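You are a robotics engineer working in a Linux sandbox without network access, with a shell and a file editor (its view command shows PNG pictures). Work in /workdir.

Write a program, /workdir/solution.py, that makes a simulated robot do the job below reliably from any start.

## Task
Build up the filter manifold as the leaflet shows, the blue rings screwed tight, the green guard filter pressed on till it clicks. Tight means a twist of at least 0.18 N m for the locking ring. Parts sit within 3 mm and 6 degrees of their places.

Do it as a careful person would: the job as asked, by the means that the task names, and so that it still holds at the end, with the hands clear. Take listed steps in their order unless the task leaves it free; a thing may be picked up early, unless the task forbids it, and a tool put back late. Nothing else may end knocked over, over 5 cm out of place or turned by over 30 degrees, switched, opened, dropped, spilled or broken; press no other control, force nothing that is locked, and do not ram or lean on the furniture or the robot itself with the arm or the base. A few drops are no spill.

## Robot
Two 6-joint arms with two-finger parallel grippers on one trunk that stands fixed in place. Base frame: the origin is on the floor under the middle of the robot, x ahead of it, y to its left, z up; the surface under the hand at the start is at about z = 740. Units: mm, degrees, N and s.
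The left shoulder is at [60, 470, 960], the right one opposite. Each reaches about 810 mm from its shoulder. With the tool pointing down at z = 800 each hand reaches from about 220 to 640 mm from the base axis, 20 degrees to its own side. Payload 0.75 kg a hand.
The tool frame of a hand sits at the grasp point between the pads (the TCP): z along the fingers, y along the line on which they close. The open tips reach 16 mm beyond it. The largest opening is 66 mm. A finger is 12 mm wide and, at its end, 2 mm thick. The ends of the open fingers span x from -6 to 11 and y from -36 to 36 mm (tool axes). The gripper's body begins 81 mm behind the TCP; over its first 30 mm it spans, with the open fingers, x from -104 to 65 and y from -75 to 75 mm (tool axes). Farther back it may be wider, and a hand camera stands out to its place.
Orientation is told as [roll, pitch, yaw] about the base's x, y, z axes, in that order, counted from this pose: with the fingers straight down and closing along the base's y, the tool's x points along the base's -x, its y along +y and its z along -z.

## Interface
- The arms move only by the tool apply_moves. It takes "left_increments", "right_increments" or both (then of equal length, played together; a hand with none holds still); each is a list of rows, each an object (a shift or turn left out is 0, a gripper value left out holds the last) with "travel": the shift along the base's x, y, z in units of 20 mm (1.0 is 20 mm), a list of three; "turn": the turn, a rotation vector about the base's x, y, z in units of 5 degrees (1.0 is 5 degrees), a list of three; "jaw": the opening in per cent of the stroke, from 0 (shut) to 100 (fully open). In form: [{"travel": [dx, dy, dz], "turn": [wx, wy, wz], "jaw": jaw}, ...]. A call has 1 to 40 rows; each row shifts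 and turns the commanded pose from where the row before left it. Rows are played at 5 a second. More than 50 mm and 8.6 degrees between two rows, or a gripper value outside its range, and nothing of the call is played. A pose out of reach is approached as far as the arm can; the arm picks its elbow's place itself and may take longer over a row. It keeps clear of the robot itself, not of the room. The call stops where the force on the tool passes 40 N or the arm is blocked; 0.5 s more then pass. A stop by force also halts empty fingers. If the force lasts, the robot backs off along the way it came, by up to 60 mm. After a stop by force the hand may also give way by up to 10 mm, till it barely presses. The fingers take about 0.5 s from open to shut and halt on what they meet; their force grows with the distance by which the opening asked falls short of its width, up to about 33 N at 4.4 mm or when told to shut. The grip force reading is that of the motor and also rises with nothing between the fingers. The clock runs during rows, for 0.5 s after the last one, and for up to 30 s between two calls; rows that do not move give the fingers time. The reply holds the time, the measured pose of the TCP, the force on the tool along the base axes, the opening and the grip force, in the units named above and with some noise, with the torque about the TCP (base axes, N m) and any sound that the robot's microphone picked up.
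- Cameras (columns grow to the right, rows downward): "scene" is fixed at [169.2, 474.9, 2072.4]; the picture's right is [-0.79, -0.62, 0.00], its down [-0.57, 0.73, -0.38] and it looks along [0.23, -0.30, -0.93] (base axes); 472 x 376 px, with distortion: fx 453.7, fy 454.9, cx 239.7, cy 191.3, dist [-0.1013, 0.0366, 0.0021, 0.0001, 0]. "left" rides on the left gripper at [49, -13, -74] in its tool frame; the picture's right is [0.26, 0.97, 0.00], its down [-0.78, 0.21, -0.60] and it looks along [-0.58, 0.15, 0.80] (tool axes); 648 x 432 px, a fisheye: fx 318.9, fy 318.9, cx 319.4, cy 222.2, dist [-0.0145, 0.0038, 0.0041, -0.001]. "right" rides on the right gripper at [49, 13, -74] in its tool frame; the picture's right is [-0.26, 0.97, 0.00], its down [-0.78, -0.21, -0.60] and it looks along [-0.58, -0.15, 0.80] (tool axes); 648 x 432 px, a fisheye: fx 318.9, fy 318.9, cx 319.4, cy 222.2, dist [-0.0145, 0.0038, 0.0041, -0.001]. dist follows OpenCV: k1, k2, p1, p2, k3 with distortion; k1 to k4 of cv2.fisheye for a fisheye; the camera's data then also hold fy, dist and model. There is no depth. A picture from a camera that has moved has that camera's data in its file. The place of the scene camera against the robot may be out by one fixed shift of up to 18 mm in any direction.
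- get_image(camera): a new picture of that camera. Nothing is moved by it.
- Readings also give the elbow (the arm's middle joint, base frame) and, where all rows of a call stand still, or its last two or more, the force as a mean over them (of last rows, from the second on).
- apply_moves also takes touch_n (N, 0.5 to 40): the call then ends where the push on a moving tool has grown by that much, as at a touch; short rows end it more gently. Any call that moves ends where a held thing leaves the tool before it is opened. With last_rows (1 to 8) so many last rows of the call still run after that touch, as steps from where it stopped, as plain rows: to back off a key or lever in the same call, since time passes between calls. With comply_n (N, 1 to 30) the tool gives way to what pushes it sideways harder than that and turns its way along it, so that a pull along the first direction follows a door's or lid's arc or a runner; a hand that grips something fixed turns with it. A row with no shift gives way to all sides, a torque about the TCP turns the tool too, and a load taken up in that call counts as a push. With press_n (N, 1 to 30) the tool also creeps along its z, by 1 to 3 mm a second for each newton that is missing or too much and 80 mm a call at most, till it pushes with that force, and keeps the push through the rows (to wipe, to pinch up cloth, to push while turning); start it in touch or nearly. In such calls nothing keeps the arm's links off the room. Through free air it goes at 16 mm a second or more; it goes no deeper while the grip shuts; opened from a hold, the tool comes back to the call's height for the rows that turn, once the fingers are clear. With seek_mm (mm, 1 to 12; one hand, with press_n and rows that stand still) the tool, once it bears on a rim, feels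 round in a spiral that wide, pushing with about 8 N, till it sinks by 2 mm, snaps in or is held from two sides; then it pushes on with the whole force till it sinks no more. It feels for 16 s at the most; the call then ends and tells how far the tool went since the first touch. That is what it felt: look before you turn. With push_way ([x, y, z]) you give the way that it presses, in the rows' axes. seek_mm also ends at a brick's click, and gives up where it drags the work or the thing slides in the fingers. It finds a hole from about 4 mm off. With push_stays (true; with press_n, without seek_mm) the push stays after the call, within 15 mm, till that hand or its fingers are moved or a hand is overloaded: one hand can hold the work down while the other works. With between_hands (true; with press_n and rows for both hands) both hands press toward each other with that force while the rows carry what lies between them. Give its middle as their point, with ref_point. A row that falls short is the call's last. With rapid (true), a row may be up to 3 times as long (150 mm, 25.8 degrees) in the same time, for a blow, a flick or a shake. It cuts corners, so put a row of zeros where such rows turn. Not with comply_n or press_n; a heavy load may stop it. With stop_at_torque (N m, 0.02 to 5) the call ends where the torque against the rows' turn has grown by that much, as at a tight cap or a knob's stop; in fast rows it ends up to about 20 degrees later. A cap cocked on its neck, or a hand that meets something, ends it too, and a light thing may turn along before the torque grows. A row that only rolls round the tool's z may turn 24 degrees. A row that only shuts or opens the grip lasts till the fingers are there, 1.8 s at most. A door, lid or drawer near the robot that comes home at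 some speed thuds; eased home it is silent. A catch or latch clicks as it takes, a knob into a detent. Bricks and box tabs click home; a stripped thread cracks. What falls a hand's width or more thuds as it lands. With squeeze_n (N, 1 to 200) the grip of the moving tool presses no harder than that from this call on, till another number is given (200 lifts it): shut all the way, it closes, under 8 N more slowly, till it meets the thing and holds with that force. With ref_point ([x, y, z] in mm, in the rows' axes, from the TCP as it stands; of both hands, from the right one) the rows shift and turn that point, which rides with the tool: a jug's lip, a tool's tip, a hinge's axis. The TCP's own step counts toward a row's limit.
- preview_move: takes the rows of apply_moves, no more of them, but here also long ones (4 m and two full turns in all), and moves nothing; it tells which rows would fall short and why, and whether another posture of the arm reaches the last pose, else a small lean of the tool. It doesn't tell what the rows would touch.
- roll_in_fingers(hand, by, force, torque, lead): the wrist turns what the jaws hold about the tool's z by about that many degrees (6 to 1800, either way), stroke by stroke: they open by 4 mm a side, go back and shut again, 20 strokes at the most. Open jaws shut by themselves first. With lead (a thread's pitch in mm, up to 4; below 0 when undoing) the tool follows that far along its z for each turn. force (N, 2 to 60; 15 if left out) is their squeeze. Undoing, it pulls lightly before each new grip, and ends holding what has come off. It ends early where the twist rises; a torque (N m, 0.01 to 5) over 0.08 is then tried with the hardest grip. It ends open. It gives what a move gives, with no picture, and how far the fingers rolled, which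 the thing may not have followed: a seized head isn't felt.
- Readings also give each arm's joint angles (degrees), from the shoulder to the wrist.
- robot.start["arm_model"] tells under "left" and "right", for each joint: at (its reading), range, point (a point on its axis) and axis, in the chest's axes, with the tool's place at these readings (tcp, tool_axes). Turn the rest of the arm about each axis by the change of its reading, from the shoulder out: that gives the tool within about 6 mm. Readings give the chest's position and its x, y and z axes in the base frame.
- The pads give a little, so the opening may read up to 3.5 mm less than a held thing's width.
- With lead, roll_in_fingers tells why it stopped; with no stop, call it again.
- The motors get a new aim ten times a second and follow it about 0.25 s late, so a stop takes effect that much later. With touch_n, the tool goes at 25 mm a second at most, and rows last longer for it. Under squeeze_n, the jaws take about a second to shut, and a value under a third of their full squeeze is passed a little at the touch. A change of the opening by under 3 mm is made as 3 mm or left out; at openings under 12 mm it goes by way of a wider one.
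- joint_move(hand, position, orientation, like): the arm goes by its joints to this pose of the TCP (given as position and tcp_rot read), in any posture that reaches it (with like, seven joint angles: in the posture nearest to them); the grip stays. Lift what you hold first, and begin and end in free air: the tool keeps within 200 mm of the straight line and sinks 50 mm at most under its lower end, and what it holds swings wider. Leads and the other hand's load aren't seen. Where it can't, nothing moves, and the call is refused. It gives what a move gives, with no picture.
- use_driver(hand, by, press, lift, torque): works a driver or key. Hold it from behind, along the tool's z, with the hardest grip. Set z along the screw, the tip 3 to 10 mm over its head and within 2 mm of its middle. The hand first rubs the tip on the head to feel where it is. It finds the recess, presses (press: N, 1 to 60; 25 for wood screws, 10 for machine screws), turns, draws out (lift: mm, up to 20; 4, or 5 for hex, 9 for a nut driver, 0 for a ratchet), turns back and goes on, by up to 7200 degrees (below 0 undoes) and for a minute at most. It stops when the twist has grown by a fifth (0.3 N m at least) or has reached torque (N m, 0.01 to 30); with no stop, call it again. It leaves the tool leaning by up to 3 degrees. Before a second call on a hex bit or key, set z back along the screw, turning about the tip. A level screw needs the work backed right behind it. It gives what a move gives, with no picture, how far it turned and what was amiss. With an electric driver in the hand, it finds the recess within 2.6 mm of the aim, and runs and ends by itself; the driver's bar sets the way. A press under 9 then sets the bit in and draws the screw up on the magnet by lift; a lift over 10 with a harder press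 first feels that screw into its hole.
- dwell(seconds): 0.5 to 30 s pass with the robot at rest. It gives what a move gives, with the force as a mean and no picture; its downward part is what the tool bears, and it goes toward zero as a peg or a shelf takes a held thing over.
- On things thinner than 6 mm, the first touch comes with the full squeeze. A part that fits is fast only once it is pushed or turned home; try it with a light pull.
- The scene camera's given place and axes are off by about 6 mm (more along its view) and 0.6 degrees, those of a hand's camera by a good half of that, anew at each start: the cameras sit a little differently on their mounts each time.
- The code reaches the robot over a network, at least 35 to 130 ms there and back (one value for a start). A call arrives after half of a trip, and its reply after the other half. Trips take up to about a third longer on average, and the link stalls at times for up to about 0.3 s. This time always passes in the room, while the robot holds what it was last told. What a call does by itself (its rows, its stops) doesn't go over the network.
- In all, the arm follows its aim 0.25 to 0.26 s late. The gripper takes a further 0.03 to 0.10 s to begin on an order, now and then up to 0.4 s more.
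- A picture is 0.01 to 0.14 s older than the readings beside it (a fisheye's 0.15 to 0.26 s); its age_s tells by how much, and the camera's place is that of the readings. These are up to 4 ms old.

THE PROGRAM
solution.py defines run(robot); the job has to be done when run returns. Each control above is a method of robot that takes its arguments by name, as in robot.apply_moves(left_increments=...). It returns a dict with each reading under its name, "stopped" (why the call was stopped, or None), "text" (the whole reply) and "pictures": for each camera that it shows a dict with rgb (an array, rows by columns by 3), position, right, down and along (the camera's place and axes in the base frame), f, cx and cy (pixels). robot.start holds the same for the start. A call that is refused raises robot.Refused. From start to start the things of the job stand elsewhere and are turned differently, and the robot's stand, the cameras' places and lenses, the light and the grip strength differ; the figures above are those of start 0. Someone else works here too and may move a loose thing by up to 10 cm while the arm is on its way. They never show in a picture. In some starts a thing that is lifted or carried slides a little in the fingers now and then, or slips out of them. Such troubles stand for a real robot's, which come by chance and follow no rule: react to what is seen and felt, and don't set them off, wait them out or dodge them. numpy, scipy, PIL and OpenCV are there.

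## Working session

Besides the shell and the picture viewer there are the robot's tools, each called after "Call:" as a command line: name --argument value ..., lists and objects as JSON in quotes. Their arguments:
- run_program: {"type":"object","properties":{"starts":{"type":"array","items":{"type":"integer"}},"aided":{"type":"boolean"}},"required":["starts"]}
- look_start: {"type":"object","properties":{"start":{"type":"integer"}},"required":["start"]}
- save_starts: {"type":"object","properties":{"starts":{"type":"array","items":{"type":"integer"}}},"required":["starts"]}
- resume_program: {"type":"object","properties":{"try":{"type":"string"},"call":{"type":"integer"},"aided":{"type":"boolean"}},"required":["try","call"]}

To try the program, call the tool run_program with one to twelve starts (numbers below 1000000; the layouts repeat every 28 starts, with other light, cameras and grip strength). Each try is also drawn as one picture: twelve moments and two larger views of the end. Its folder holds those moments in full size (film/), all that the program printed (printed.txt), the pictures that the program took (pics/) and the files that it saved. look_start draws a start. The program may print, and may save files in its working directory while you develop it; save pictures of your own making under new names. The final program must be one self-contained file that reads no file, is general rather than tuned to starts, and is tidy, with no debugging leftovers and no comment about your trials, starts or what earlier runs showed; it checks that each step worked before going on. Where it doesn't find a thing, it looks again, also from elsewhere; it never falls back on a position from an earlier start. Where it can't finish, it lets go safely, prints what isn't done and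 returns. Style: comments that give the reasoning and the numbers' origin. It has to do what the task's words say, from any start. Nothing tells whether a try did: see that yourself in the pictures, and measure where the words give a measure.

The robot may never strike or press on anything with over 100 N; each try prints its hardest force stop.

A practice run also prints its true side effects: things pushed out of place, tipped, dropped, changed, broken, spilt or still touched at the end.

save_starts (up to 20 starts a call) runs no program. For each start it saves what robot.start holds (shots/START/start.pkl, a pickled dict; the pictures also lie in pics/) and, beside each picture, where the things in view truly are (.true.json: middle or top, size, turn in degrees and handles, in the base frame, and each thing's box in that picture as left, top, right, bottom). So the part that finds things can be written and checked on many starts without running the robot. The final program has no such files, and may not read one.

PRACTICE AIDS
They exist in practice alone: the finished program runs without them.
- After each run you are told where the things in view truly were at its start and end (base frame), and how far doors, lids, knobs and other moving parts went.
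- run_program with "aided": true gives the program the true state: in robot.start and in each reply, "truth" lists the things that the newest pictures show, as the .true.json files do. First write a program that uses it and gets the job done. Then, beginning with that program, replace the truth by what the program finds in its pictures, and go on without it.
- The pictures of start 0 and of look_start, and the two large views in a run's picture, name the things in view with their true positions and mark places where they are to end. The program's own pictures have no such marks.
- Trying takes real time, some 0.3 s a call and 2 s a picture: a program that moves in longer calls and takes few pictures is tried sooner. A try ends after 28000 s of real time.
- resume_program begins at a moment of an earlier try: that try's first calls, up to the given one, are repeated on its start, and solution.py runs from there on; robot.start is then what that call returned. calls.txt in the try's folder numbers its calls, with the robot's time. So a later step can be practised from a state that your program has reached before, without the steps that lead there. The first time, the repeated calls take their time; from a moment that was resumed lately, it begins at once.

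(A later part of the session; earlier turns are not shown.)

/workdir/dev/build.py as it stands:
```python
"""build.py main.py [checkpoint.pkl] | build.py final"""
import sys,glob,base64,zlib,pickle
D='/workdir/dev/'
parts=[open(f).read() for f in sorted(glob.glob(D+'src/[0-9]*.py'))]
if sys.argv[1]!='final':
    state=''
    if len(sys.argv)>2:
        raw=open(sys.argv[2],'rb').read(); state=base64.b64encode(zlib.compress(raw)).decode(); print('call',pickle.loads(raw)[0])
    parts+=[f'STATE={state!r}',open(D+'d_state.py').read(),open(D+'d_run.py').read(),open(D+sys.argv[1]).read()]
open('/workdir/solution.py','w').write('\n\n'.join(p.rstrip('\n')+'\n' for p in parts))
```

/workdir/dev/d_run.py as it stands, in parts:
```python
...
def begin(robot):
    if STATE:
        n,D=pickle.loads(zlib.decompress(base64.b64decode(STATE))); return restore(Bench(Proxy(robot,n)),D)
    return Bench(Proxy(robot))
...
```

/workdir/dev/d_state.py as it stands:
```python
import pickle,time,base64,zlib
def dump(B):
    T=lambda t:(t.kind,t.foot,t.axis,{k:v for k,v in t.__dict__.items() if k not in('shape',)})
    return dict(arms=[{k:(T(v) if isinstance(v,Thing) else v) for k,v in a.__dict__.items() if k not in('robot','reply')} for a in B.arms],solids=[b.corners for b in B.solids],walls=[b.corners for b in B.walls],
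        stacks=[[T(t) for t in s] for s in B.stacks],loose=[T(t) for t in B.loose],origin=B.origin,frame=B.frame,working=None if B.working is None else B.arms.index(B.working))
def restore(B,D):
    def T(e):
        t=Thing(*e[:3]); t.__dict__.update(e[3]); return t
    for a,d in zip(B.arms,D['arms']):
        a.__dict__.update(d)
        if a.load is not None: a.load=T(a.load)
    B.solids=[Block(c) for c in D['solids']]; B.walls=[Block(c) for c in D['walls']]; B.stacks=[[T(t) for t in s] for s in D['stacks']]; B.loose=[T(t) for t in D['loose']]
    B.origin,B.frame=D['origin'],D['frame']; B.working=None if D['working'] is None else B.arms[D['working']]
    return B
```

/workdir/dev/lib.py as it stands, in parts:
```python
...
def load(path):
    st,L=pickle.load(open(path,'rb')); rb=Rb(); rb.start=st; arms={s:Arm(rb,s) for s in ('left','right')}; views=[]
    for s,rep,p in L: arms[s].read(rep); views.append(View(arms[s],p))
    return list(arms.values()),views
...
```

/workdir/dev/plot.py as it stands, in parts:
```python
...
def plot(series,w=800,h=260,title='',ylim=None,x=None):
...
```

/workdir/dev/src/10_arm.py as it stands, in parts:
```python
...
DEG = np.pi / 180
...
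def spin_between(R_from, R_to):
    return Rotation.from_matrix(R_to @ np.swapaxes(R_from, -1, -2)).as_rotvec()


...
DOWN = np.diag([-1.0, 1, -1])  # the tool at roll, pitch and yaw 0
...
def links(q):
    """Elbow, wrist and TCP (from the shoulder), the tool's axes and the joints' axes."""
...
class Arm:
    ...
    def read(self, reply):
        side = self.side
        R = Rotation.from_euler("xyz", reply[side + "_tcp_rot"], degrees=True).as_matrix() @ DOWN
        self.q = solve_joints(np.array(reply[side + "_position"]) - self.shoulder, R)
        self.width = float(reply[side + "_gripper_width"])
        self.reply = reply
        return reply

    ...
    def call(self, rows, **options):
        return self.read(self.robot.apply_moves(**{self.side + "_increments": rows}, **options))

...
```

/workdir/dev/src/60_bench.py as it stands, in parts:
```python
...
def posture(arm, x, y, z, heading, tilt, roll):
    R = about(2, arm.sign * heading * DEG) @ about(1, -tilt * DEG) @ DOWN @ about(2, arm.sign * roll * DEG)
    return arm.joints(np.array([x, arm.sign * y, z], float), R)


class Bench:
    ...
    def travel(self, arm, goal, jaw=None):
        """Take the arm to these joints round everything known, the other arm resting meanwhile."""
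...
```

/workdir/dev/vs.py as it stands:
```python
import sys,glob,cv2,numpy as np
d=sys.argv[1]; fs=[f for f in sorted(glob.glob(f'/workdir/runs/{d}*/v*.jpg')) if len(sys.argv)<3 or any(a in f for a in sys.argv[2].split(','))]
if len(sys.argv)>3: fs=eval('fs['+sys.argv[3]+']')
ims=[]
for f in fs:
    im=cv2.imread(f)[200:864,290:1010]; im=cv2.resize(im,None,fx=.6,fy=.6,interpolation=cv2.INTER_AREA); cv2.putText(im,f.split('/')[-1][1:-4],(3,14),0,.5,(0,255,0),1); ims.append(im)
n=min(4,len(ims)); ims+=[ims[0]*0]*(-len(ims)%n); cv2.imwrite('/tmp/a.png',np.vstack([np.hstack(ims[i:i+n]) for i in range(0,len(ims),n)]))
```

```bash
cd /workdir; cut -c1-330 runs/019_start0/printed.txt | sed -n 2,45p | sed "s/{'stops.*//; s/(the readings.*//"; python3 dev/vs.py 019
```

```text
guard [ 675.8 -225.8  740.1] right slant 29.999999999999996 turn 29.999999999999996 59.99999999999999 0.8519910668074506 0.8721039701652936
  hover fit [-0.2  0.4 -0.3] 0.79
  pick [-0.4  0.5  1.2] shut [ 0.2 -0.2  2.3] 42.2
  in hand held : foot [17.5 -0.4 32.5] d [ 0.9 -0.4 -1.7] axis d [-0.8  0.7  0.5] 0.60 w 42.2
  in hand over : foot [17.3 -0.2 32.4] d [-0.2  0.1 -0.1] axis d [ 0.  -0.1 -0. ] 0.60 w 42.2
  target d [-0.   0.2 -0. ] 0.35
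  peck [ 0.6 -3.5 21.3] c [-0.3 -0.  21.2] s [ 3.5 -0.2  5.3] s [ 2.1 -0.2  0.9] -14 s [-0.4  0.6 -2.3] -11 s [-0.4  0.6 -2.4] -11 blocked
  peck [-8.4 -0.3  6.6] c [-8.4 -0.3  6.6] s [3.6 0.7 2.9] c [ 5.9 -1.8  2.8] s [ 6.9 -0.7  2.8] -16 s [ 3.  -0.9  3. ] -16 s [-0.3 -0.5  2.9] -16 blocked
  peck [-15.2   6.8  11.6] c [-14.7  -0.5  15.1] s [-0.1 -0.9  3.1] c [ 2.8 -0.2  3.1] s [5.8 0.4 1.7] -15 s [ 3.8 -0.4 -1.1] -12 s [ 0.5 -1.7 -1.7] -12 blocked
  peck [-11.9   0.3   9. ] c [-11.9   0.3   9. ] s [ 1.2  0.5 -0.3] s [ 4.7  0.5 -2.4] -11 s [ 1.9  1.  -6.3] -7 in
  push 3 [1.8 1.2 5.9] F [17.5  1.3  2.5] axis [-1.4 -1.3] None  {}
  push 6 [0.  0.9 5.3] F [14.1  0.5  6.3] axis [-1.4 -1.6] None  {}
  push 9 [-0.6  0.7  5. ] F [13.4 -1.  12.4] axis [-0.9 -2.2] None  {}
  push 12 [-1.1  1.2  4.8] F [12.6 -0.3 13. ] axis [ 0.  -2.8] None  {}
  push 15 [-2.   1.2  4.5] F [10.2  0.1 16.7] axis [ 0.9 -3.3] None  {}
  push 18 [-3.9  1.   3.6] F [ 9.6 -0.7 24.9] axis [ 2.3 -4. ] None  {}
  push 21 [-11.4   1.   -2.7] F [-3.9 -2.3 32.9] axis [ 4.8 -3.6] None  {}
  push 24 [-12.4   1.6  -2.4] F [ 2.8 -0.8  5.6] axis [ 6.4 -3.6] stopped in row 4 (right hand): the force on the tool passed its limit at 40 N 
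  push 27 [-12.7   2.1  -2.1] F [ 0.1 -0.9  5.2] axis [ 8.1 -3.6] stopped in row 16 (right hand): the force on the tool passed its limit at 40 N 
  push 30 [-12.6   3.   -1.8] F [-1.7 -0.4  4.6] axis [ 9.8 -3.9] stopped in row 16 (right hand): the force on the tool passed its limit at 40 N 
  in hand pushed : foot [16.3 -0.9 33.5] d [-1.  -0.7  1.1] axis d [ 1.8  1.2 -1. ] 0.13 w 42.0
  relaxed foot-seat [-10.3  -5.4  -2.4] axis [ 7.6 -4.6 56.6]
  opened [479.4 -79.1 819.6]
  placed foot-seat [-11.4  -7.2  -1.5] axis [ 1.7  2.6 57.2] 0.22
bung [346.6 270.1 739.9] left slant 7.499999999999999 turn 330.0 315.0 0.41038801177127926 0.9268667124820361
  hover fit [ 0.   0.3 -0.1] 0.85
  pick [-0.8  1.6  4.7][-1.5 -0.  -6.2] shut [ 0.5 -0.7 -5.9] 38.4
  in hand held : foot [ 5.2  0.1 29.9] d [-0.6  0.1  1. ] axis d [ 0.2 -0.  -0. ] 0.37 w 37.6
  in hand over : foot [ 4.9  0.2 30.2] d [-0.3  0.2  0.3] axis d [ 0.7 -0.1 -0.1] 0.41 w 37.6
  target d [-0.4  0.7  0.3] 0.54
  peck [-1.2  1.2 13. ] c [ 0.1 -0.9 12.5] s [ 1.2  0.1 -0.3] s [ 0.4  0.8 -8.3] -5 in
  push 3 [0.4 0.8 4.5] F [12.5  0.3  8.9] axis [-0.7  0.5] None  
  push 6 [0.6 1.  4.5] F [ 9.6 -1.7 17.5] axis [-0.9  0.6] None  
  push 9 [0.5 0.9 4.5] F [ 8.1 -1.4 18.5] axis [-1.  1.] None  
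  push 12 [0.7 1.  4.5] F [10.6 -0.8 23.8] axis [-1.2  1.2] None  
  push 15 [0.9 1.  4.5] F [15.2 -0.7 30.4] axis [-1.3  1.6] None  
  push 18 [1.  1.  4.4] F [16.  -1.2 36.3] axis [-1.4  1.8] None  
  push 21 [1.1 0.5 4.4] F [1.9 0.7 3.2] axis [-1.4  1.9] stopped in row 2 (left hand): the force on the tool passed its limit at 40 N 
  push 24 [1.2 0.5 4.6] F [ 0.4 -0.5  2.9] axis [-1.6  2.1] stopped in row 18 (left hand): the force on the tool passed its limit at 43 N 
  push 27 [1.5 0.5 4.6] F [2.8 0.4 3.2] axis [-2.   2.4] stopped in row 20 (left hand): the force on the tool passed its limit at 42 N 
  push 30 [1.6 0.3 4.7] F [1.8 0.5 3.5] axis [-2.2  2.6] stopped in row 18 (left hand): the force on the tool passed its limit at 40 N 
  in hand pushed : foot [ 3.9  0.4 30.9] d [-1.   0.2  0.7] axis d [ 1.4 -0.2 -0.1] 0.49 w 37.8
  relaxed foot-seat [ 2.4 -1.5  4.2] axis [-3.4  3.4 57.1]
  opened [489.2  91.7 819.8]
```

View /tmp/a.png

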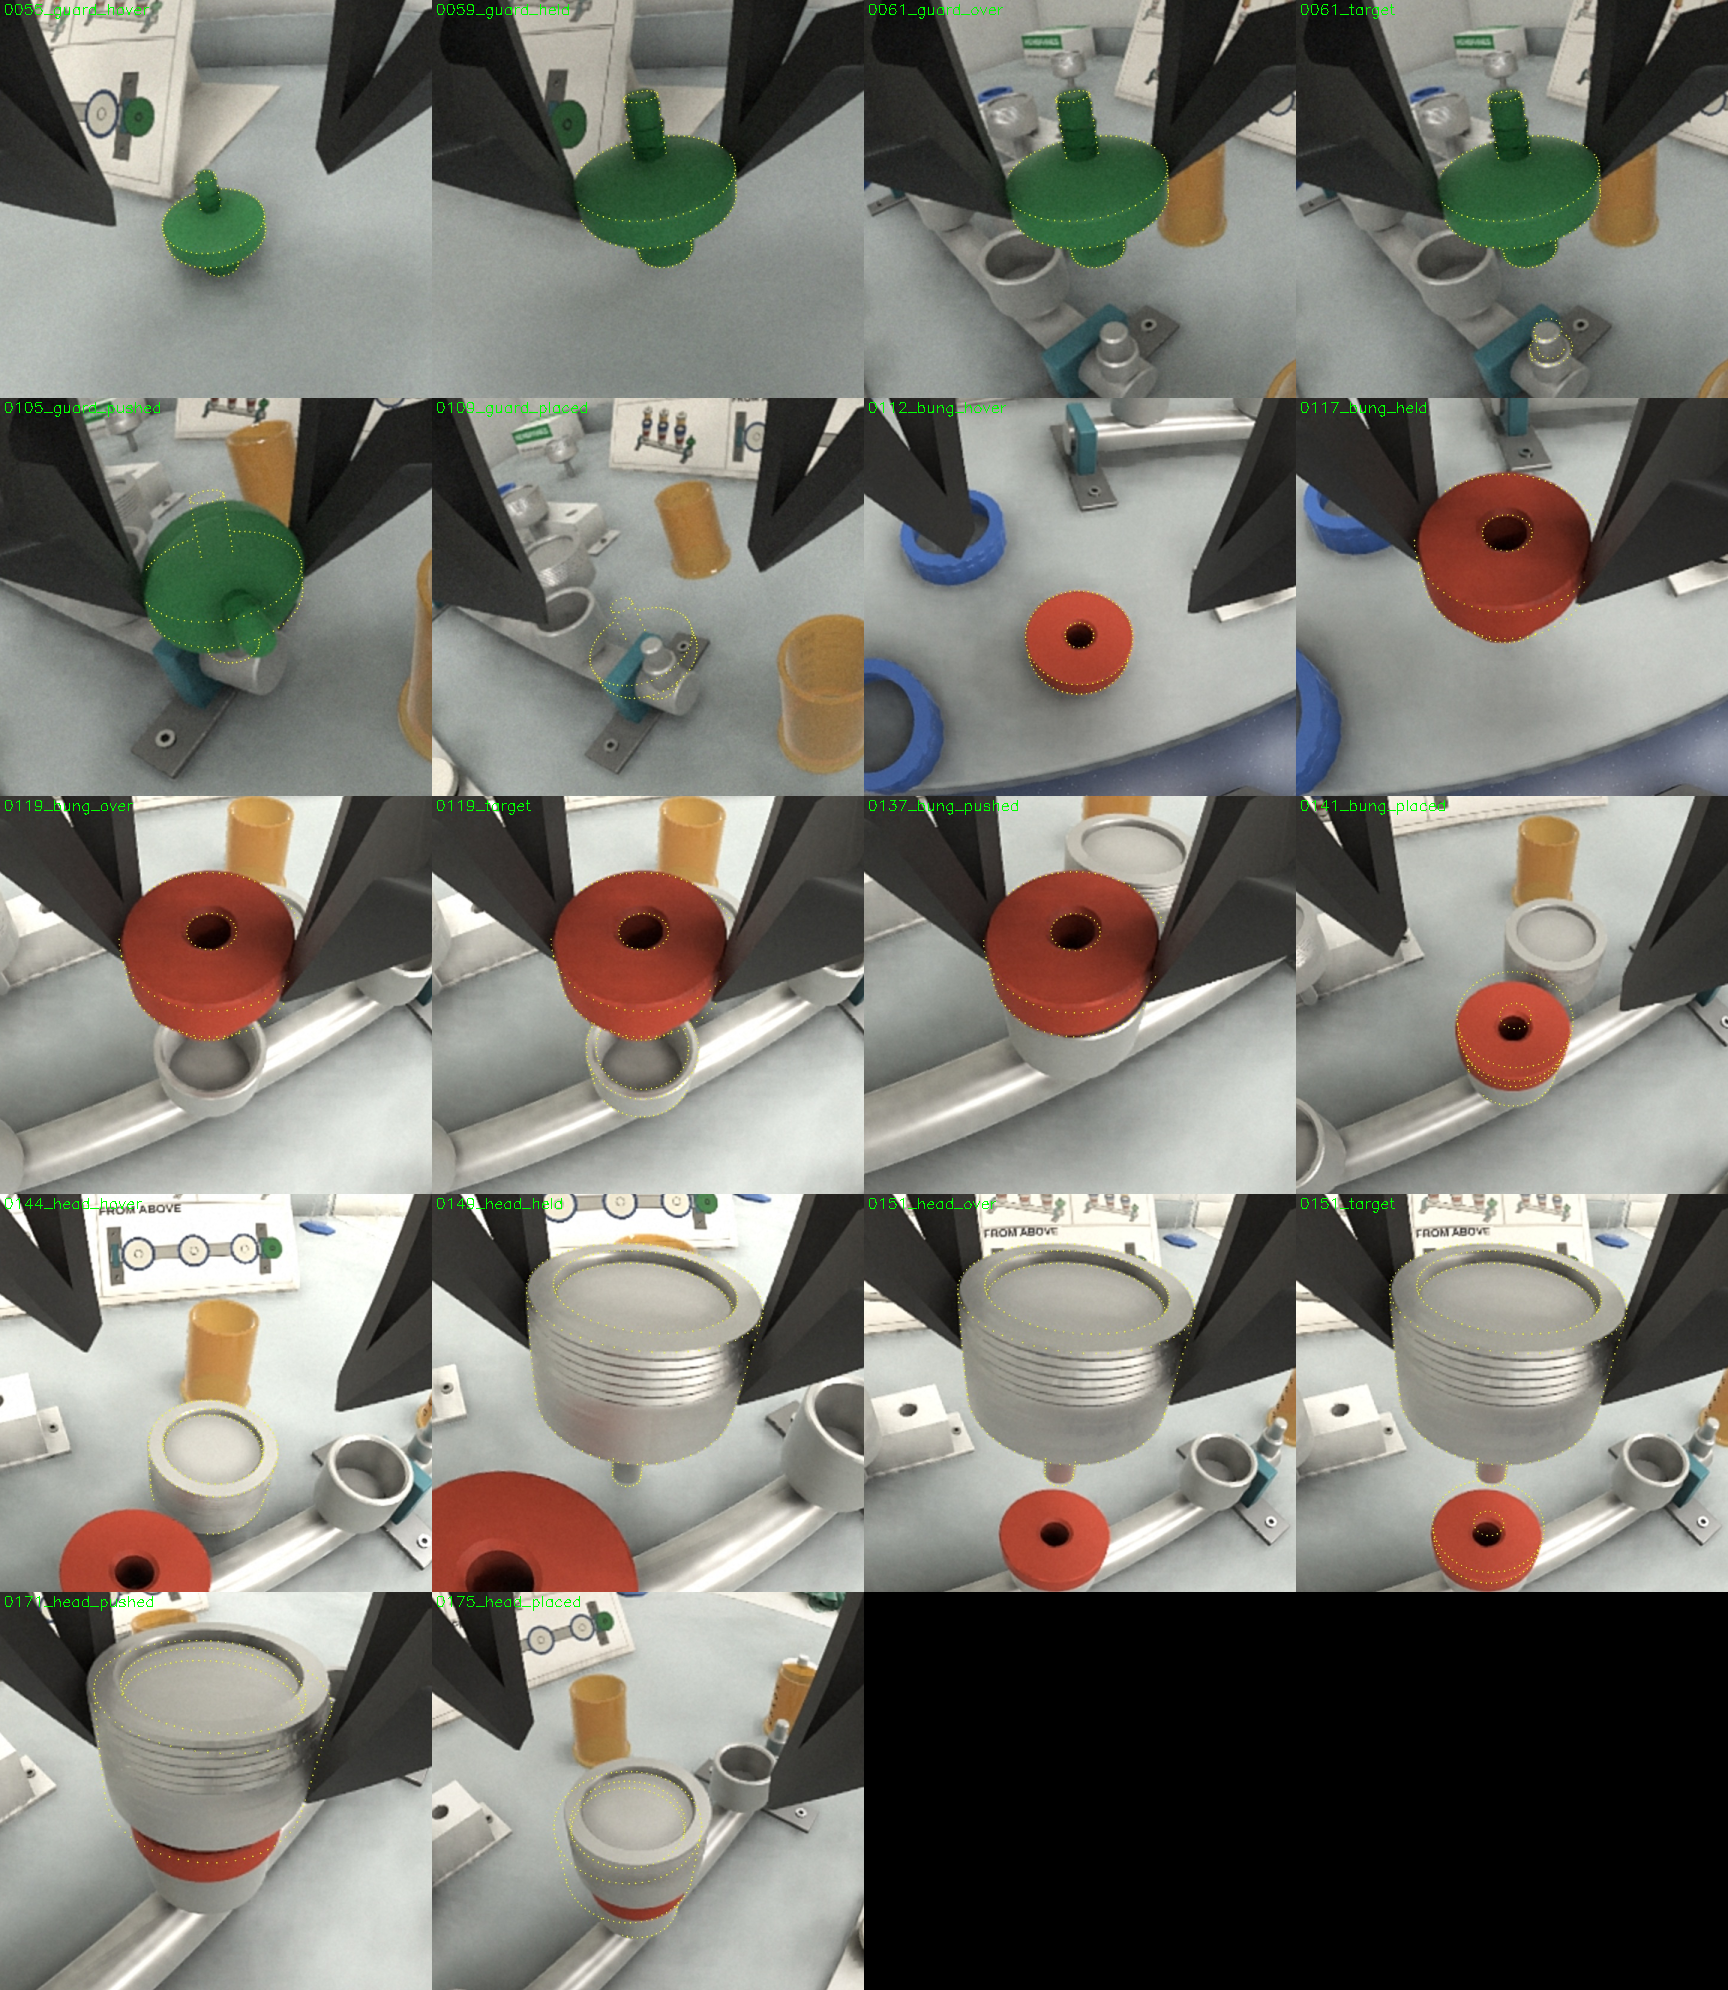

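```bash
cd /workdir; cat > /tmp/x.py <<'EOF'
def run(robot):
    B=begin(robot); arm=B.arms[0]; np.set_printoptions(precision=2)
    def row(d=(0,0,0),t=(0,0,0)): return {"travel":(np.array(d)/20).tolist(),"turn":(np.array(t)/5).tolist()}
    def tau():
        r=arm.reply; F=np.array(r['left_contact_force']); T=np.array(r['left_ft_torque']); e,w,p,R,ax=links(arm.q)
        o=np.array([0*e,0*e,e,w,w,w]); return -((np.cross((p-o)/1000,F)+T)*ax).sum(1)
    B.travel(arm,posture(arm,480,400,920,0,0,0))
    print(B.robot.preview_move(left_increments=[row((1,0,0))])['text'][:600])
    arm.call([row((0,10,0)),row((0,-10,0)),{},{},{}]); print(arm.reply['text'])
    for a in (.53,.57,.66,.74,1.0):
        p0=links(arm.q)[2]
        for k in range(2):
            arm.call([row((0,a,0))]*40); arm.call([row((0,-20*a,0))]*2)
        print('pos',a,links(arm.q)[2]-p0)
    arm.call([row(t=(0,0,5)),row(t=(0,0,-5))])
    for b in (.2,.33,.47,.74):
        q0=arm.q; arm.call([row(t=(0,0,b))]*40); q1=arm.q; arm.call([row(t=(0,0,-10*b))]*4); print('turn',b,40*b,(q1-q0)/DEG,(arm.q-q0)/DEG)
    q0=arm.q
    for ax in ((0,1,0),(0,0,1)):
        for k in range(16):
            arm.call([row(t=np.array(ax)*.1),{},{},{}]); print(k,(arm.q-q0)/DEG,tau())
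EOF
cat dev/x_common.py /tmp/x.py > dev/t_x.py; python3 dev/build.py t_x.py runs/012_start0/ck_survey.pkl
```

```text
call 52
```

Call:
resume_program --try "012_start0" --call 52

```text
start 0: the program ran to its end; ended at 308 s after 64 calls; force stops 0; side effects: none; picture: runs/020_start0/film.png
truly, at the start (base frame, mm): rubber bung middle [670.0, 311.0, 754.0], turned 127.0 degrees; filter head middle [770.0, 306.0, 773.0], turned -19.0 degrees; frit disc middle [364.0, 165.0, 757.0], turned -90.0 degrees; filter funnel middle [615.0, -9.0, 771.0], turned 128.0 degrees; funnel lid middle [534.0, -273.0, 752.0], turned -50.0 degrees; rubber bung middle [523.0, 434.0, 754.0], turned -124.0 degrees; filter head middle [528.0, 48.0, 773.0], turned 162.0 degrees; frit disc middle [364.0, 95.0, 757.0], turned -90.0 degrees; filter funnel middle [502.0, -143.0, 771.0], turned 122.0 degrees; funnel lid middle [375.0, -168.0, 752.0], turned -68.0 degrees; rubber bung middle [346.0, 271.0, 754.0], turned -153.0 degrees; filter head middle [596.0, 177.0, 779.0], turned -140.0 degrees; frit disc middle [364.0, 25.0, 757.0], turned -90.0 degrees; filter funnel middle [361.0, -78.0, 771.0], turned 122.0 degrees; funnel lid middle [391.0, -267.0, 752.0], turned -102.0 degrees; locking ring middle [430.0, 322.0, 748.0], turned 24.0 degrees
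truly, at the end (base frame, mm): rubber bung middle [670.0, 311.0, 754.0], turned 127.0 degrees; filter head middle [770.0, 306.0, 773.0], turned -19.0 degrees; frit disc middle [364.0, 165.0, 757.0], turned -90.0 degrees; filter funnel middle [615.0, -9.0, 771.0], turned 128.0 degrees; funnel lid middle [534.0, -273.0, 752.0], turned -50.0 degrees; rubber bung middle [523.0, 434.0, 754.0], turned -124.0 degrees; filter head middle [528.0, 48.0, 773.0], turned 162.0 degrees; frit disc middle [364.0, 95.0, 757.0], turned -90.0 degrees; filter funnel middle [502.0, -143.0, 771.0], turned 122.0 degrees; funnel lid middle [375.0, -168.0, 752.0], turned -68.0 degrees; rubber bung middle [346.0, 271.0, 754.0], turned -153.0 degrees; filter head middle [596.0, 177.0, 779.0], turned -140.0 degrees; frit disc middle [364.0, 25.0, 757.0], turned -90.0 degrees; filter funnel middle [361.0, -78.0, 771.0], turned 122.0 degrees; funnel lid middle [391.0, -267.0, 752.0], turned -102.0 degrees; locking ring middle [430.0, 322.0, 748.0], turned 24.0 degrees
  0.05 -0.06  0.08  0.23  0.34] [ 0.08 -0.26 -1.8   0.05 -0.98  0.04]
1 [-0.03  0.07 -0.1   0.08  0.25  0.44] [ 0.16 -0.48 -2.3   0.06 -1.24  0.01]
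2 [-0.03  0.07 -0.1   0.08  0.25  0.44] [ 0.09 -0.3  -1.2   0.01 -0.6  -0.  ]
3 [ 0.    0.07 -0.17  0.04  0.52  0.48] [-0.09 -0.42 -1.81 -0.01 -0.92  0.06]
4 [ 0.01  0.09 -0.2   0.04  0.52  0.48] [ 0.02 -0.42 -1.67  0.01 -0.8   0.05]
5 [ 0.02  0.06 -0.16  0.03  0.62  0.5 ] [ 0.3  -0.87 -2.17  0.12 -0.94  0.03]
6 [ 0.02  0.07 -0.2   0.03  0.65  0.5 ] [ 0.34  0.04 -1.58  0.11 -0.97 -0.01]
7 [-0.02  0.14 -0.37  0.1   0.96  0.44] [ 0.01 -0.77 -2.88 -0.01 -1.51 -0.  ]
8 [-0.02  0.18 -0.54  0.1   1.08  0.43] [ 0.31 -0.5  -2.89  0.13 -1.65 -0.  ]
9 [ 0.01  0.47 -0.88 -0.18  1.51  0.55] [ 0.28 -0.38 -2.75  0.02 -1.58 -0.02]
10 [ 0.02  0.51 -0.96 -0.19  1.64  0.55] [-0.05 -0.33 -2.17 -0.13 -1.17  0.01]
11 [ 0.03  0.5  -1.   -0.21  1.79  0.57] [ 0.44 -0.98 -3.05  0.12 -1.53  0.01]
12 [ 0.04  0.53 -1.05 -0.21  1.81  0.57] [ 0.14 -0.38 -1.47 -0.01 -0.84  0.  ]
13 [ 0.02  0.48 -1.01 -0.23  1.92  0.56] [-0.16 -0.77 -2.96 -0.08 -1.56  0.02]
14 [ 0.05  0.51 -1.16 -0.23  2.04  0.59] [ 0.06 -0.58 -2.58  0.01 -1.36  0.03]
15 [ 0.08  0.52 -1.18 -0.22  2.05  0.62] [ 0.12  0.32 -0.65  0.11 -0.61  0.05]
0 [ 0.09  0.59 -1.24 -0.25  2.13  0.44] [ 0.28 -0.31 -2.17  0.05 -1.25 -0.03]
1 [ 0.08  0.77 -1.45 -0.17  2.28  0.3 ] [ 0.2  -0.59 -3.05  0.04 -1.69 -0.04]
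2 [ 0.08  0.79 -1.48 -0.17  2.29  0.3 ] [-0.19 -0.2  -1.06 -0.13 -0.49 -0.03]
3 [ 0.08  0.79 -1.48 -0.17  2.29  0.3 ] [-0.17  0.2  -0.93 -0.12 -0.63 -0.02]
4 [ 0.11  0.79 -1.59 -0.2   2.5   0.03] [-0.08 -0.39 -2.77 -0.06 -1.57 -0.01]
5 [ 0.11  0.8  -1.62 -0.19  2.51  0.03] [ 0.28 -0.28 -1.87  0.08 -1.15 -0.03]
6 [ 0.11  0.82 -1.65 -0.19  2.52  0.03] [ 0.05  0.08 -1.16  0.   -0.85 -0.  ]
7 [ 0.14  0.84 -1.65 -0.2   2.5  -0.04] [ 0.28  0.17 -0.61  0.16 -0.55 -0.02]
8 [ 0.15  0.84 -1.64 -0.2   2.49 -0.02] [-0.21  0.29 -0.3  -0.07 -0.34  0.03]
9 [ 0.16  0.84 -1.63 -0.21  2.48 -0.31] [-0.18  0.09 -1.35 -0.12 -0.82 -0.01]
10 [ 0.17  0.92 -1.75 -0.23  2.61 -0.3 ] [ 0.17  0.11 -1.24  0.   -0.75 -0.04]
11 [ 0.17  0.92 -1.74 -0.23  2.6  -0.3 ] [-0.11 -0.01 -1.35 -0.08 -0.83 -0.01]
12 [ 0.18  0.92 -1.73 -0.25  2.59 -0.68] [ 0.23 -0.1  -1.58  0.06 -0.87 -0.01]
13 [ 0.18  0.94 -1.76 -0.25  2.6  -0.68] [-0.05  0.1  -1.29 -0.02 -0.82  0.02]
14 [ 0.14  1.02 -1.85 -0.16  2.71 -0.74] [-0.12 -0.15 -1.98 -0.1  -1.17  0.01]
15 [ 0.13  1.03 -1.79 -0.16  2.66 -0.76] [-0.1  -0.08 -1.81 -0.07 -1.07 -0.  ]
```

```bash
cd /workdir; head -40 runs/020_start0/printed.txt | cut -c1-400
```

```text
every row is in reach
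time: 127.4
left_position: [477.1, 402.7, 919.1]
left_tcp_rot: [-0.7, 1.6, 1.0]
left_contact_force: [3.2, -0.8, -1.6]
left_mean force: [3.4, -0.34, -1.61]
left_ft_torque: [-0.04, 0.05, 0.01]
left_gripper_width: 66.0
left_gripper_force: 0.1
left_joint angles: [8.7, 17.7, 0.0, 93.6, 1.0, 70.2, 9.3]
left_elbow: [206.0, 446.9, 1227.9]
right_position: [264.7, -502.4, 1049.8]
right_tcp_rot: [-4.0, -3.2, 0.9]
right_contact_force: [-0.2, -0.4, 0.1]
right_mean force: [-0.46, -0.15, 0.1]
right_ft_torque: [-0.02, 0.0, 0.03]
right_gripper_width: 66.0
right_gripper_force: 0.1
right_joint angles: [-5.6, -31.5, 0.0, 121.1, -3.6, 86.8, -6.3]
right_elbow: [-45.0, -460.1, 1247.0]
left joints allow a turn about the tool's z of: [180.0, -160.0]
chest position: [-0.0, 0.0, 960.1]
chest axes: [[1.0, 0.0, 0.0], [0.0, 1.0, 0.0], [0.0, 0.0, 1.0]]
pos 0.53 [-1.7 -3.5 -0.2]
pos 0.57 [-1.5  4.1 -0.8]
pos 0.66 [0.  2.9 0.9]
pos 0.74 [ 1.5 -3.2  2.4]
pos 1.0 [ 0.3 -1.4  0.7]
turn 0.2 8.0 [ 0.1   0.03 -0.06  0.12 -0.26 -7.64] [ 0.05 -0.   -0.    0.12 -0.08 -0.09]
turn 0.33 13.200000000000001 [ -0.1    0.11  -0.14   0.31  -0.15 -13.2 ] [-0.15  0.11 -0.17 -0.02  0.16  0.05]
turn 0.47 18.799999999999997 [  0.09   0.05   0.22   0.29  -0.71 -18.7 ] [ 0.13  0.05  0.25  0.01 -0.4  -0.17]
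turn 0.74 29.6 [ -0.15   0.03   0.07   0.18  -0.46 -29.2 ] [-0.08 -0.02 -0.1   0.05 -0.18 -0.1 ]
0 [-0.03  0.05 -0.06  0.08  0.23  0.34] [ 0.08 -0.26 -1.8   0.05 -0.98  0.04]
1 [-0.03  0.07 -0.1   0.08  0.25  0.44] [ 0.16 -0.48 -2.3   0.06 -1.24  0.01]
2 [-0.03  0.07 -0.1   0.08  0.25  0.44] [ 0.09 -0.3  -1.2   0.01 -0.6  -0.  ]
3 [ 0.    0.07 -0.17  0.04  0.52  0.48] [-0.09 -0.42 -1.81 -0.01 -0.92  0.06]
4 [ 0.01  0.09 -0.2   0.04  0.52  0.48] [ 0.02 -0.42 -1.67  0.01 -0.8   0.05]
5 [ 0.02  0.06 -0.16  0.03  0.62  0.5 ] [ 0.3  -0.87 -2.17  0.12 -0.94  0.03]
6 [ 0.02  0.07 -0.2   0.03  0.65  0.5 ] [ 0.34  0.04 -1.58  0.11 -0.97 -0.01]
7 [-0.02  0.14 -0.37  0.1   0.96  0.44] [ 0.01 -0.77 -2.88 -0.01 -1.51 -0.  ]
```

```bash
cd /workdir; cat > /tmp/x.py <<'EOF'
def run(robot):
    B=begin(robot); arm=B.arms[0]; rng=np.random.default_rng(1); LOG=[]
    B.travel(arm,posture(arm,480,130,900,-35,15,0))
    c=arm.q+arm.lag; c0=c.copy(); S=dict(p=links(c)[2],R=links(c)[3])
    def go(cs,hold=0):
        rows=[]
        for q in cs:
            _,_,p,R,_=links(q); d=np.round(p-S['p'],1); S['p']=S['p']+d
            t=spin_between(S['R'],R); S['R']=R
            rows.append({"travel":(d/20).tolist(),"turn":(t/(5*DEG)).tolist()})
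        arm.call(rows+[{}]*hold); r=arm.reply
        LOG.append((np.array(cs),hold,arm.q.copy(),r['time'],r['left_contact_force'],r['left_ft_torque'],r['left_joint angles']))
    for k in range(170):
        n=[1,2,4,8][k%4]
        d=rng.uniform(-1,1,6)*np.array([1.2,2.5,2,1.2,1.5,1.2])*DEG*(rng.random(6)<.8)*(1 if n<4 else 1.6)
        d=np.where(np.abs(c+d-c0)>3*DEG,-d,d)
        go(np.linspace(c,c+d,n+1)[1:]); c=c+d
        if k%34==33:
            far=c+np.array([30,-10,10,30,-15,50])*DEG*rng.uniform(.5,1,6)
            go(np.linspace(c,far,16)[1:]); go(np.linspace(far,c,16)[1:])
    pickle.dump(LOG,open('id.pkl','wb'))
EOF
cat dev/x_common.py /tmp/x.py > dev/t_x.py; python3 dev/build.py t_x.py runs/012_start0/ck_survey.pkl; cat dev/plot.py
```

```text
call 52
import cv2,numpy as np
COL=[(0,0,220),(0,150,0),(220,0,0),(0,160,220),(200,0,200),(120,120,0),(0,0,0)]
def plot(series,w=800,h=260,title='',ylim=None,x=None):
    im=np.full((h,w,3),255,np.uint8); S=[np.asarray(s,float) for s in series]
    lo,hi=ylim or (min(np.nanmin(s) for s in S),max(np.nanmax(s) for s in S)); hi+=1e-9
    step=10**np.floor(np.log10((hi-lo)/2)); step*= 2 if (hi-lo)/step>12 else 1
    Y=lambda v:(h-10-(v-lo)/(hi-lo)*(h-20))
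    for g in np.arange(np.ceil(lo/step),hi/step)*step: cv2.line(im,(0,int(Y(g))),(w,int(Y(g))),(225,225,225)); cv2.putText(im,'%g'%round(g,6),(0,int(Y(g))),0,.35,(0,0,0))
    for s,c in zip(S,COL*3):
        X=30+np.arange(len(s))*(w-40)/max(1,len(s)-1); P=np.c_[X,Y(s)].astype(np.int32); cv2.polylines(im,[P],False,c,1,cv2.LINE_AA)
        for q in P: cv2.circle(im,tuple(q),2,c,-1)
    cv2.putText(im,title,(60,14),0,.5,(0,0,0)); return im
```

Call:
resume_program --try "012_start0" --call 52

```text
start 0: the program ran to its end; ended at 387 s after 181 calls; force stops 0; side effects: none; picture: runs/021_start0/film.png
truly, at the start (base frame, mm): rubber bung middle [670.0, 311.0, 754.0], turned 127.0 degrees; filter head middle [770.0, 306.0, 773.0], turned -19.0 degrees; frit disc middle [364.0, 165.0, 757.0], turned -90.0 degrees; filter funnel middle [615.0, -9.0, 771.0], turned 128.0 degrees; funnel lid middle [534.0, -273.0, 752.0], turned -50.0 degrees; rubber bung middle [523.0, 434.0, 754.0], turned -124.0 degrees; filter head middle [528.0, 48.0, 773.0], turned 162.0 degrees; frit disc middle [364.0, 95.0, 757.0], turned -90.0 degrees; filter funnel middle [502.0, -143.0, 771.0], turned 122.0 degrees; funnel lid middle [375.0, -168.0, 752.0], turned -68.0 degrees; rubber bung middle [346.0, 271.0, 754.0], turned -153.0 degrees; filter head middle [596.0, 177.0, 779.0], turned -140.0 degrees; frit disc middle [364.0, 25.0, 757.0], turned -90.0 degrees; filter funnel middle [361.0, -78.0, 771.0], turned 122.0 degrees; funnel lid middle [391.0, -267.0, 752.0], turned -102.0 degrees; locking ring middle [430.0, 322.0, 748.0], turned 24.0 degrees
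truly, at the end (base frame, mm): rubber bung middle [670.0, 311.0, 754.0], turned 127.0 degrees; filter head middle [770.0, 306.0, 773.0], turned -19.0 degrees; frit disc middle [364.0, 165.0, 757.0], turned -90.0 degrees; filter funnel middle [615.0, -9.0, 771.0], turned 128.0 degrees; funnel lid middle [534.0, -273.0, 752.0], turned -50.0 degrees; rubber bung middle [523.0, 434.0, 754.0], turned -124.0 degrees; filter head middle [528.0, 48.0, 773.0], turned 162.0 degrees; frit disc middle [364.0, 95.0, 757.0], turned -90.0 degrees; filter funnel middle [502.0, -143.0, 771.0], turned 122.0 degrees; funnel lid middle [375.0, -168.0, 752.0], turned -68.0 degrees; rubber bung middle [346.0, 271.0, 754.0], turned -153.0 degrees; filter head middle [596.0, 177.0, 779.0], turned -140.0 degrees; frit disc middle [364.0, 25.0, 757.0], turned -90.0 degrees; filter funnel middle [361.0, -78.0, 771.0], turned 122.0 degrees; funnel lid middle [391.0, -267.0, 752.0], turned -102.0 degrees; locking ring middle [430.0, 322.0, 748.0], turned 24.0 degrees
```

```bash
cd /workdir/dev; cat > /tmp/a.py <<'EOF'
exec(open('/workdir/dev/lib.py').read()); from plot import plot
L=pickle.load(open('/workdir/runs/021_start0/id.pkl','rb'))
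C=np.array([l[0][-1] for l in L])/DEG; Q=np.array([l[2] for l in L])/DEG; n=np.array([len(l[0]) for l in L])
lag=C-Q; want=C[1:]-Q[:-1]; mv=Q[1:]-Q[:-1]; lg=lag[1:]; n=n[1:]
ims=[]
def scat(x,y,c,xl,yl,t):
    im=np.full((260,520,3),255,np.uint8); X=lambda v:int(260+v/xl*250); Y=lambda v:int(130-v/yl*120)
    for g in np.arange(-5,5,.25): cv2.line(im,(0,Y(g)),(520,Y(g)),(150,)*3 if g==0 else (230,)*3)
    for g in np.arange(-5,5,1): cv2.line(im,(X(g),0),(X(g),260),(150,)*3 if g==0 else (230,)*3)
    for a,b,k in zip(x,y,c): cv2.circle(im,(X(a),Y(b)),2,{1:(0,0,255),2:(0,160,0),4:(255,0,0),8:(0,0,0)}.get(k,(200,0,200)),-1)
    cv2.putText(im,t,(4,14),0,.5,(0,0,0)); return im
for j in range(6):
    yl=1.3 if j in(1,2) else .9
    ims.append(np.hstack([scat(want[:,j],lg[:,j],n,4 if j in (1,2) else 2.5,yl,f'j{j} lag vs wanted'),plot([lag[:,j]],w=700,ylim=(-yl,yl))]))
cv2.imwrite('/tmp/a.png',np.vstack(ims))
EOF
python3 - <<'EOF'
import sys; sys.path.insert(0,'/workdir/dev'); exec(open('/tmp/a.py').read())
EOF
```

```text
(no output)
```

View /tmp/a.png

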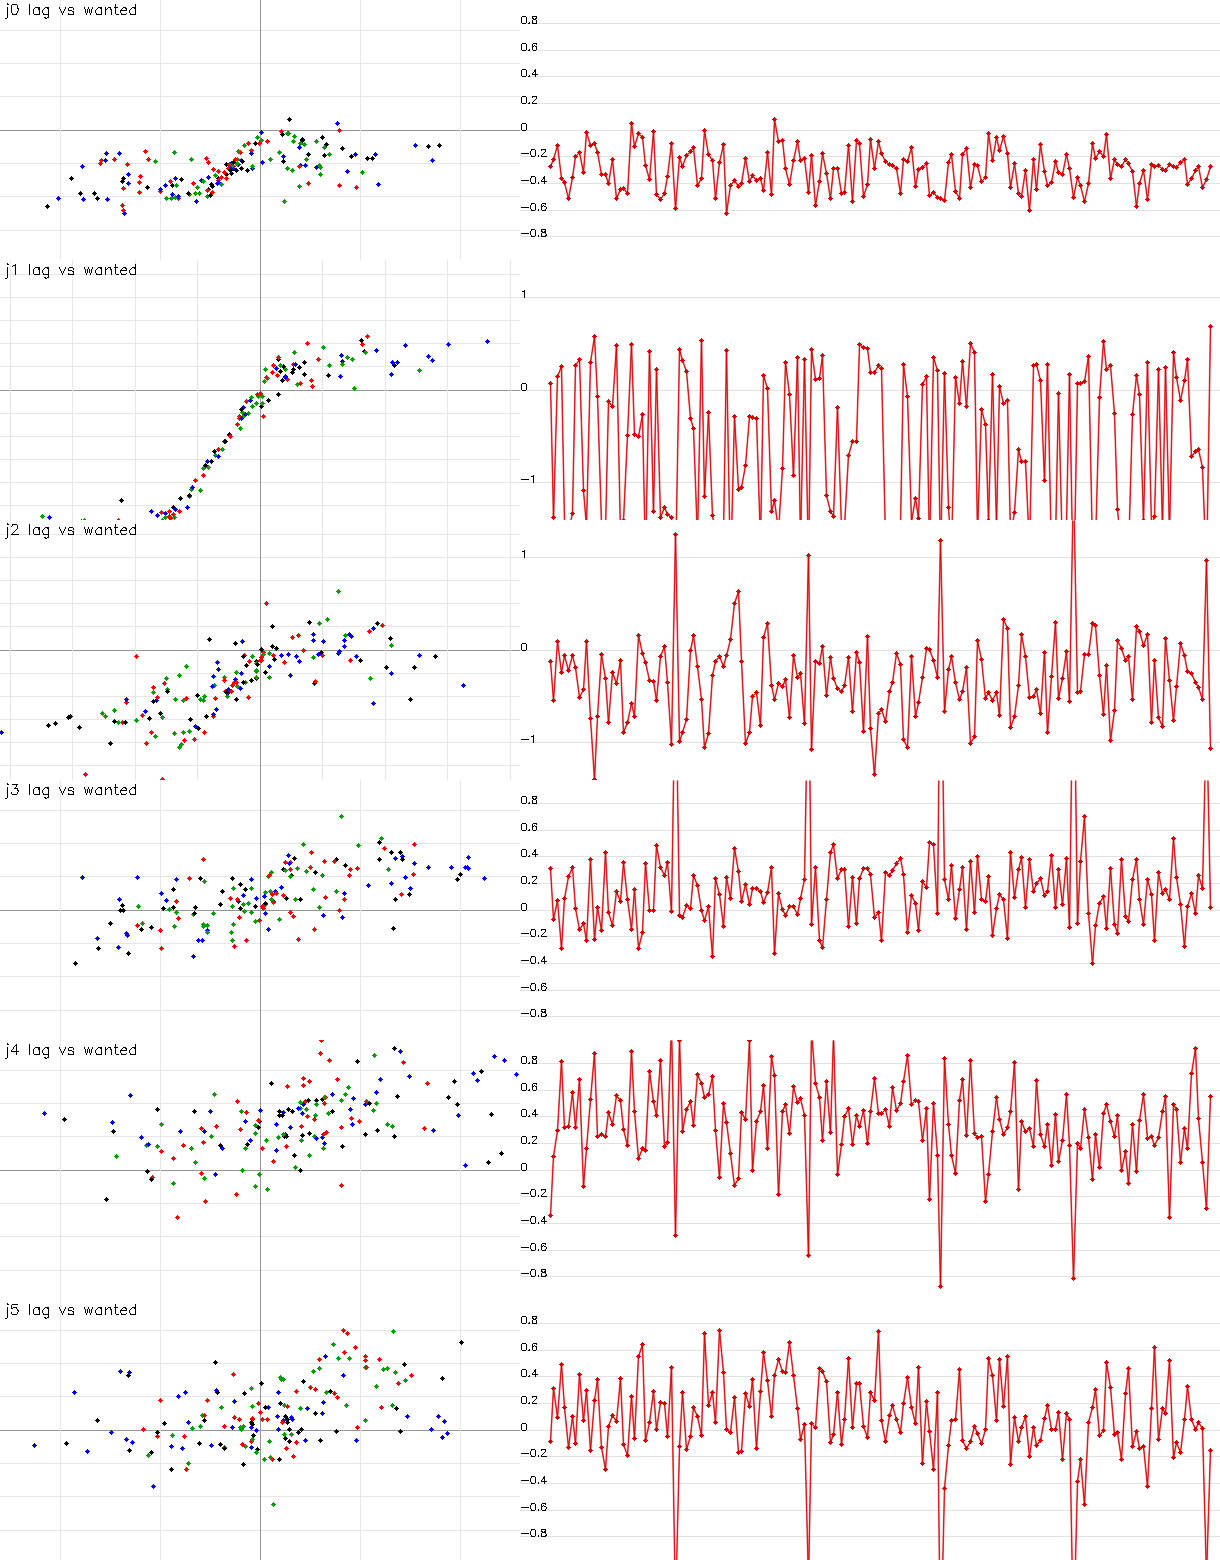

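```bash
cd /workdir/dev; cat > /tmp/a.py <<'EOF'
exec(open('/workdir/dev/lib.py').read()); from plot import plot
L=pickle.load(open('/workdir/runs/021_start0/id.pkl','rb'))
C=np.array([l[0][-1] for l in L]); Q=np.array([l[2] for l in L]); n=np.array([len(l[0]) for l in L])
ok=(n<10)[1:]
off=np.array([-.28,-.5,-.35,.12,.35,.1])*DEG; fr=np.array([.1,.85,.4,.14,.2,.15])*DEG
pred=C[1:]-off-np.clip(C[1:]-off-Q[:-1],-fr,fr)
Rc,Rp,Ra=links(C[1:])[3][ok],links(pred)[3][ok],links(Q[1:])[3][ok]
reps={'euler':lambda R:Rotation.from_matrix(R@DOWN).as_euler('xyz'),'rotvec':lambda R:Rotation.from_matrix(R@DOWN).as_rotvec(),'eulerabs':lambda R:np.unwrap(Rotation.from_matrix(R).as_euler('xyz'),axis=0),
'quat':lambda R:Rotation.from_matrix(R@DOWN).as_quat(canonical=True),'mat':lambda R:R.reshape(-1,9)}
for name,f in reps.items():
    c,r=f(Rc),f(Ra)-f(Rp); r=r-r.mean(0)
    qs=1/np.arange(30,400,.5)
    for k in range(c.shape[1]):
        a=np.abs((r[:,k]*np.exp(2j*np.pi*c[:,k]/qs[:,None])).mean(1))/r[:,k].std()
        print(name,k,'sd %.3f deg'%(r[:,k].std()/DEG),'best q %.5f corr %.2f'%(qs[a.argmax()],a.max()))
EOF
python3 /tmp/a.py 2>&1 || (cd /workdir/dev; PYTHONPATH=. python3 /tmp/a.py)
```

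```text
Traceback (most recent call last):
  File "/tmp/a.py", line 1, in <module>
    exec(open('/workdir/dev/lib.py').read()); from plot import plot
                                              ^^^^^^^^^^^^^^^^^^^^^
ModuleNotFoundError: No module named 'plot'Traceback (most recent call last):
  File "/tmp/a.py", line 1, in <module>
    exec(open('/workdir/dev/lib.py').read()); from plot import plot
    ~~~~^^^^^^^^^^^^^^^^^^^^^^^^^^^^^^^^^^^^
  File "<string>", line 2, in <module>
  File "/workdir/dev/src/10_arm.py", line 5, in <module>
    import cv2
ModuleNotFoundError: No module named 'cv2'
```

```bash
cd /workdir/dev; sed -i "1a sys.path.insert(0,'/workdir/dev')" lib.py; python3 /tmp/a.py
```

```text
euler 0 sd 0.135 deg best q 0.00725 corr 0.14
euler 1 sd 0.253 deg best q 0.02273 corr 0.20
euler 2 sd 0.167 deg best q 0.00412 corr 0.19
rotvec 0 sd 0.149 deg best q 0.00772 corr 0.18
rotvec 1 sd 0.247 deg best q 0.00330 corr 0.20
rotvec 2 sd 0.162 deg best q 0.00557 corr 0.17
eulerabs 0 sd 0.135 deg best q 0.00725 corr 0.14
eulerabs 1 sd 0.253 deg best q 0.02273 corr 0.20
eulerabs 2 sd 0.167 deg best q 0.00412 corr 0.19
quat 0 sd 0.073 deg best q 0.00378 corr 0.17
quat 1 sd 0.121 deg best q 0.02174 corr 0.14
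quat 2 sd 0.078 deg best q 0.00354 corr 0.17
quat 3 sd 0.026 deg best q 0.02817 corr 0.18
mat 0 sd 0.099 deg best q 0.00328 corr 0.19
mat 1 sd 0.132 deg best q 0.00299 corr 0.18
mat 2 sd 0.213 deg best q 0.00290 corr 0.25
mat 3 sd 0.141 deg best q 0.00532 corr 0.17
mat 4 sd 0.090 deg best q 0.00287 corr 0.15
mat 5 sd 0.177 deg best q 0.00472 corr 0.17
mat 6 sd 0.246 deg best q 0.02198 corr 0.21
mat 7 sd 0.131 deg best q 0.00707 corr 0.15
mat 8 sd 0.059 deg best q 0.00517 corr 0.19
```

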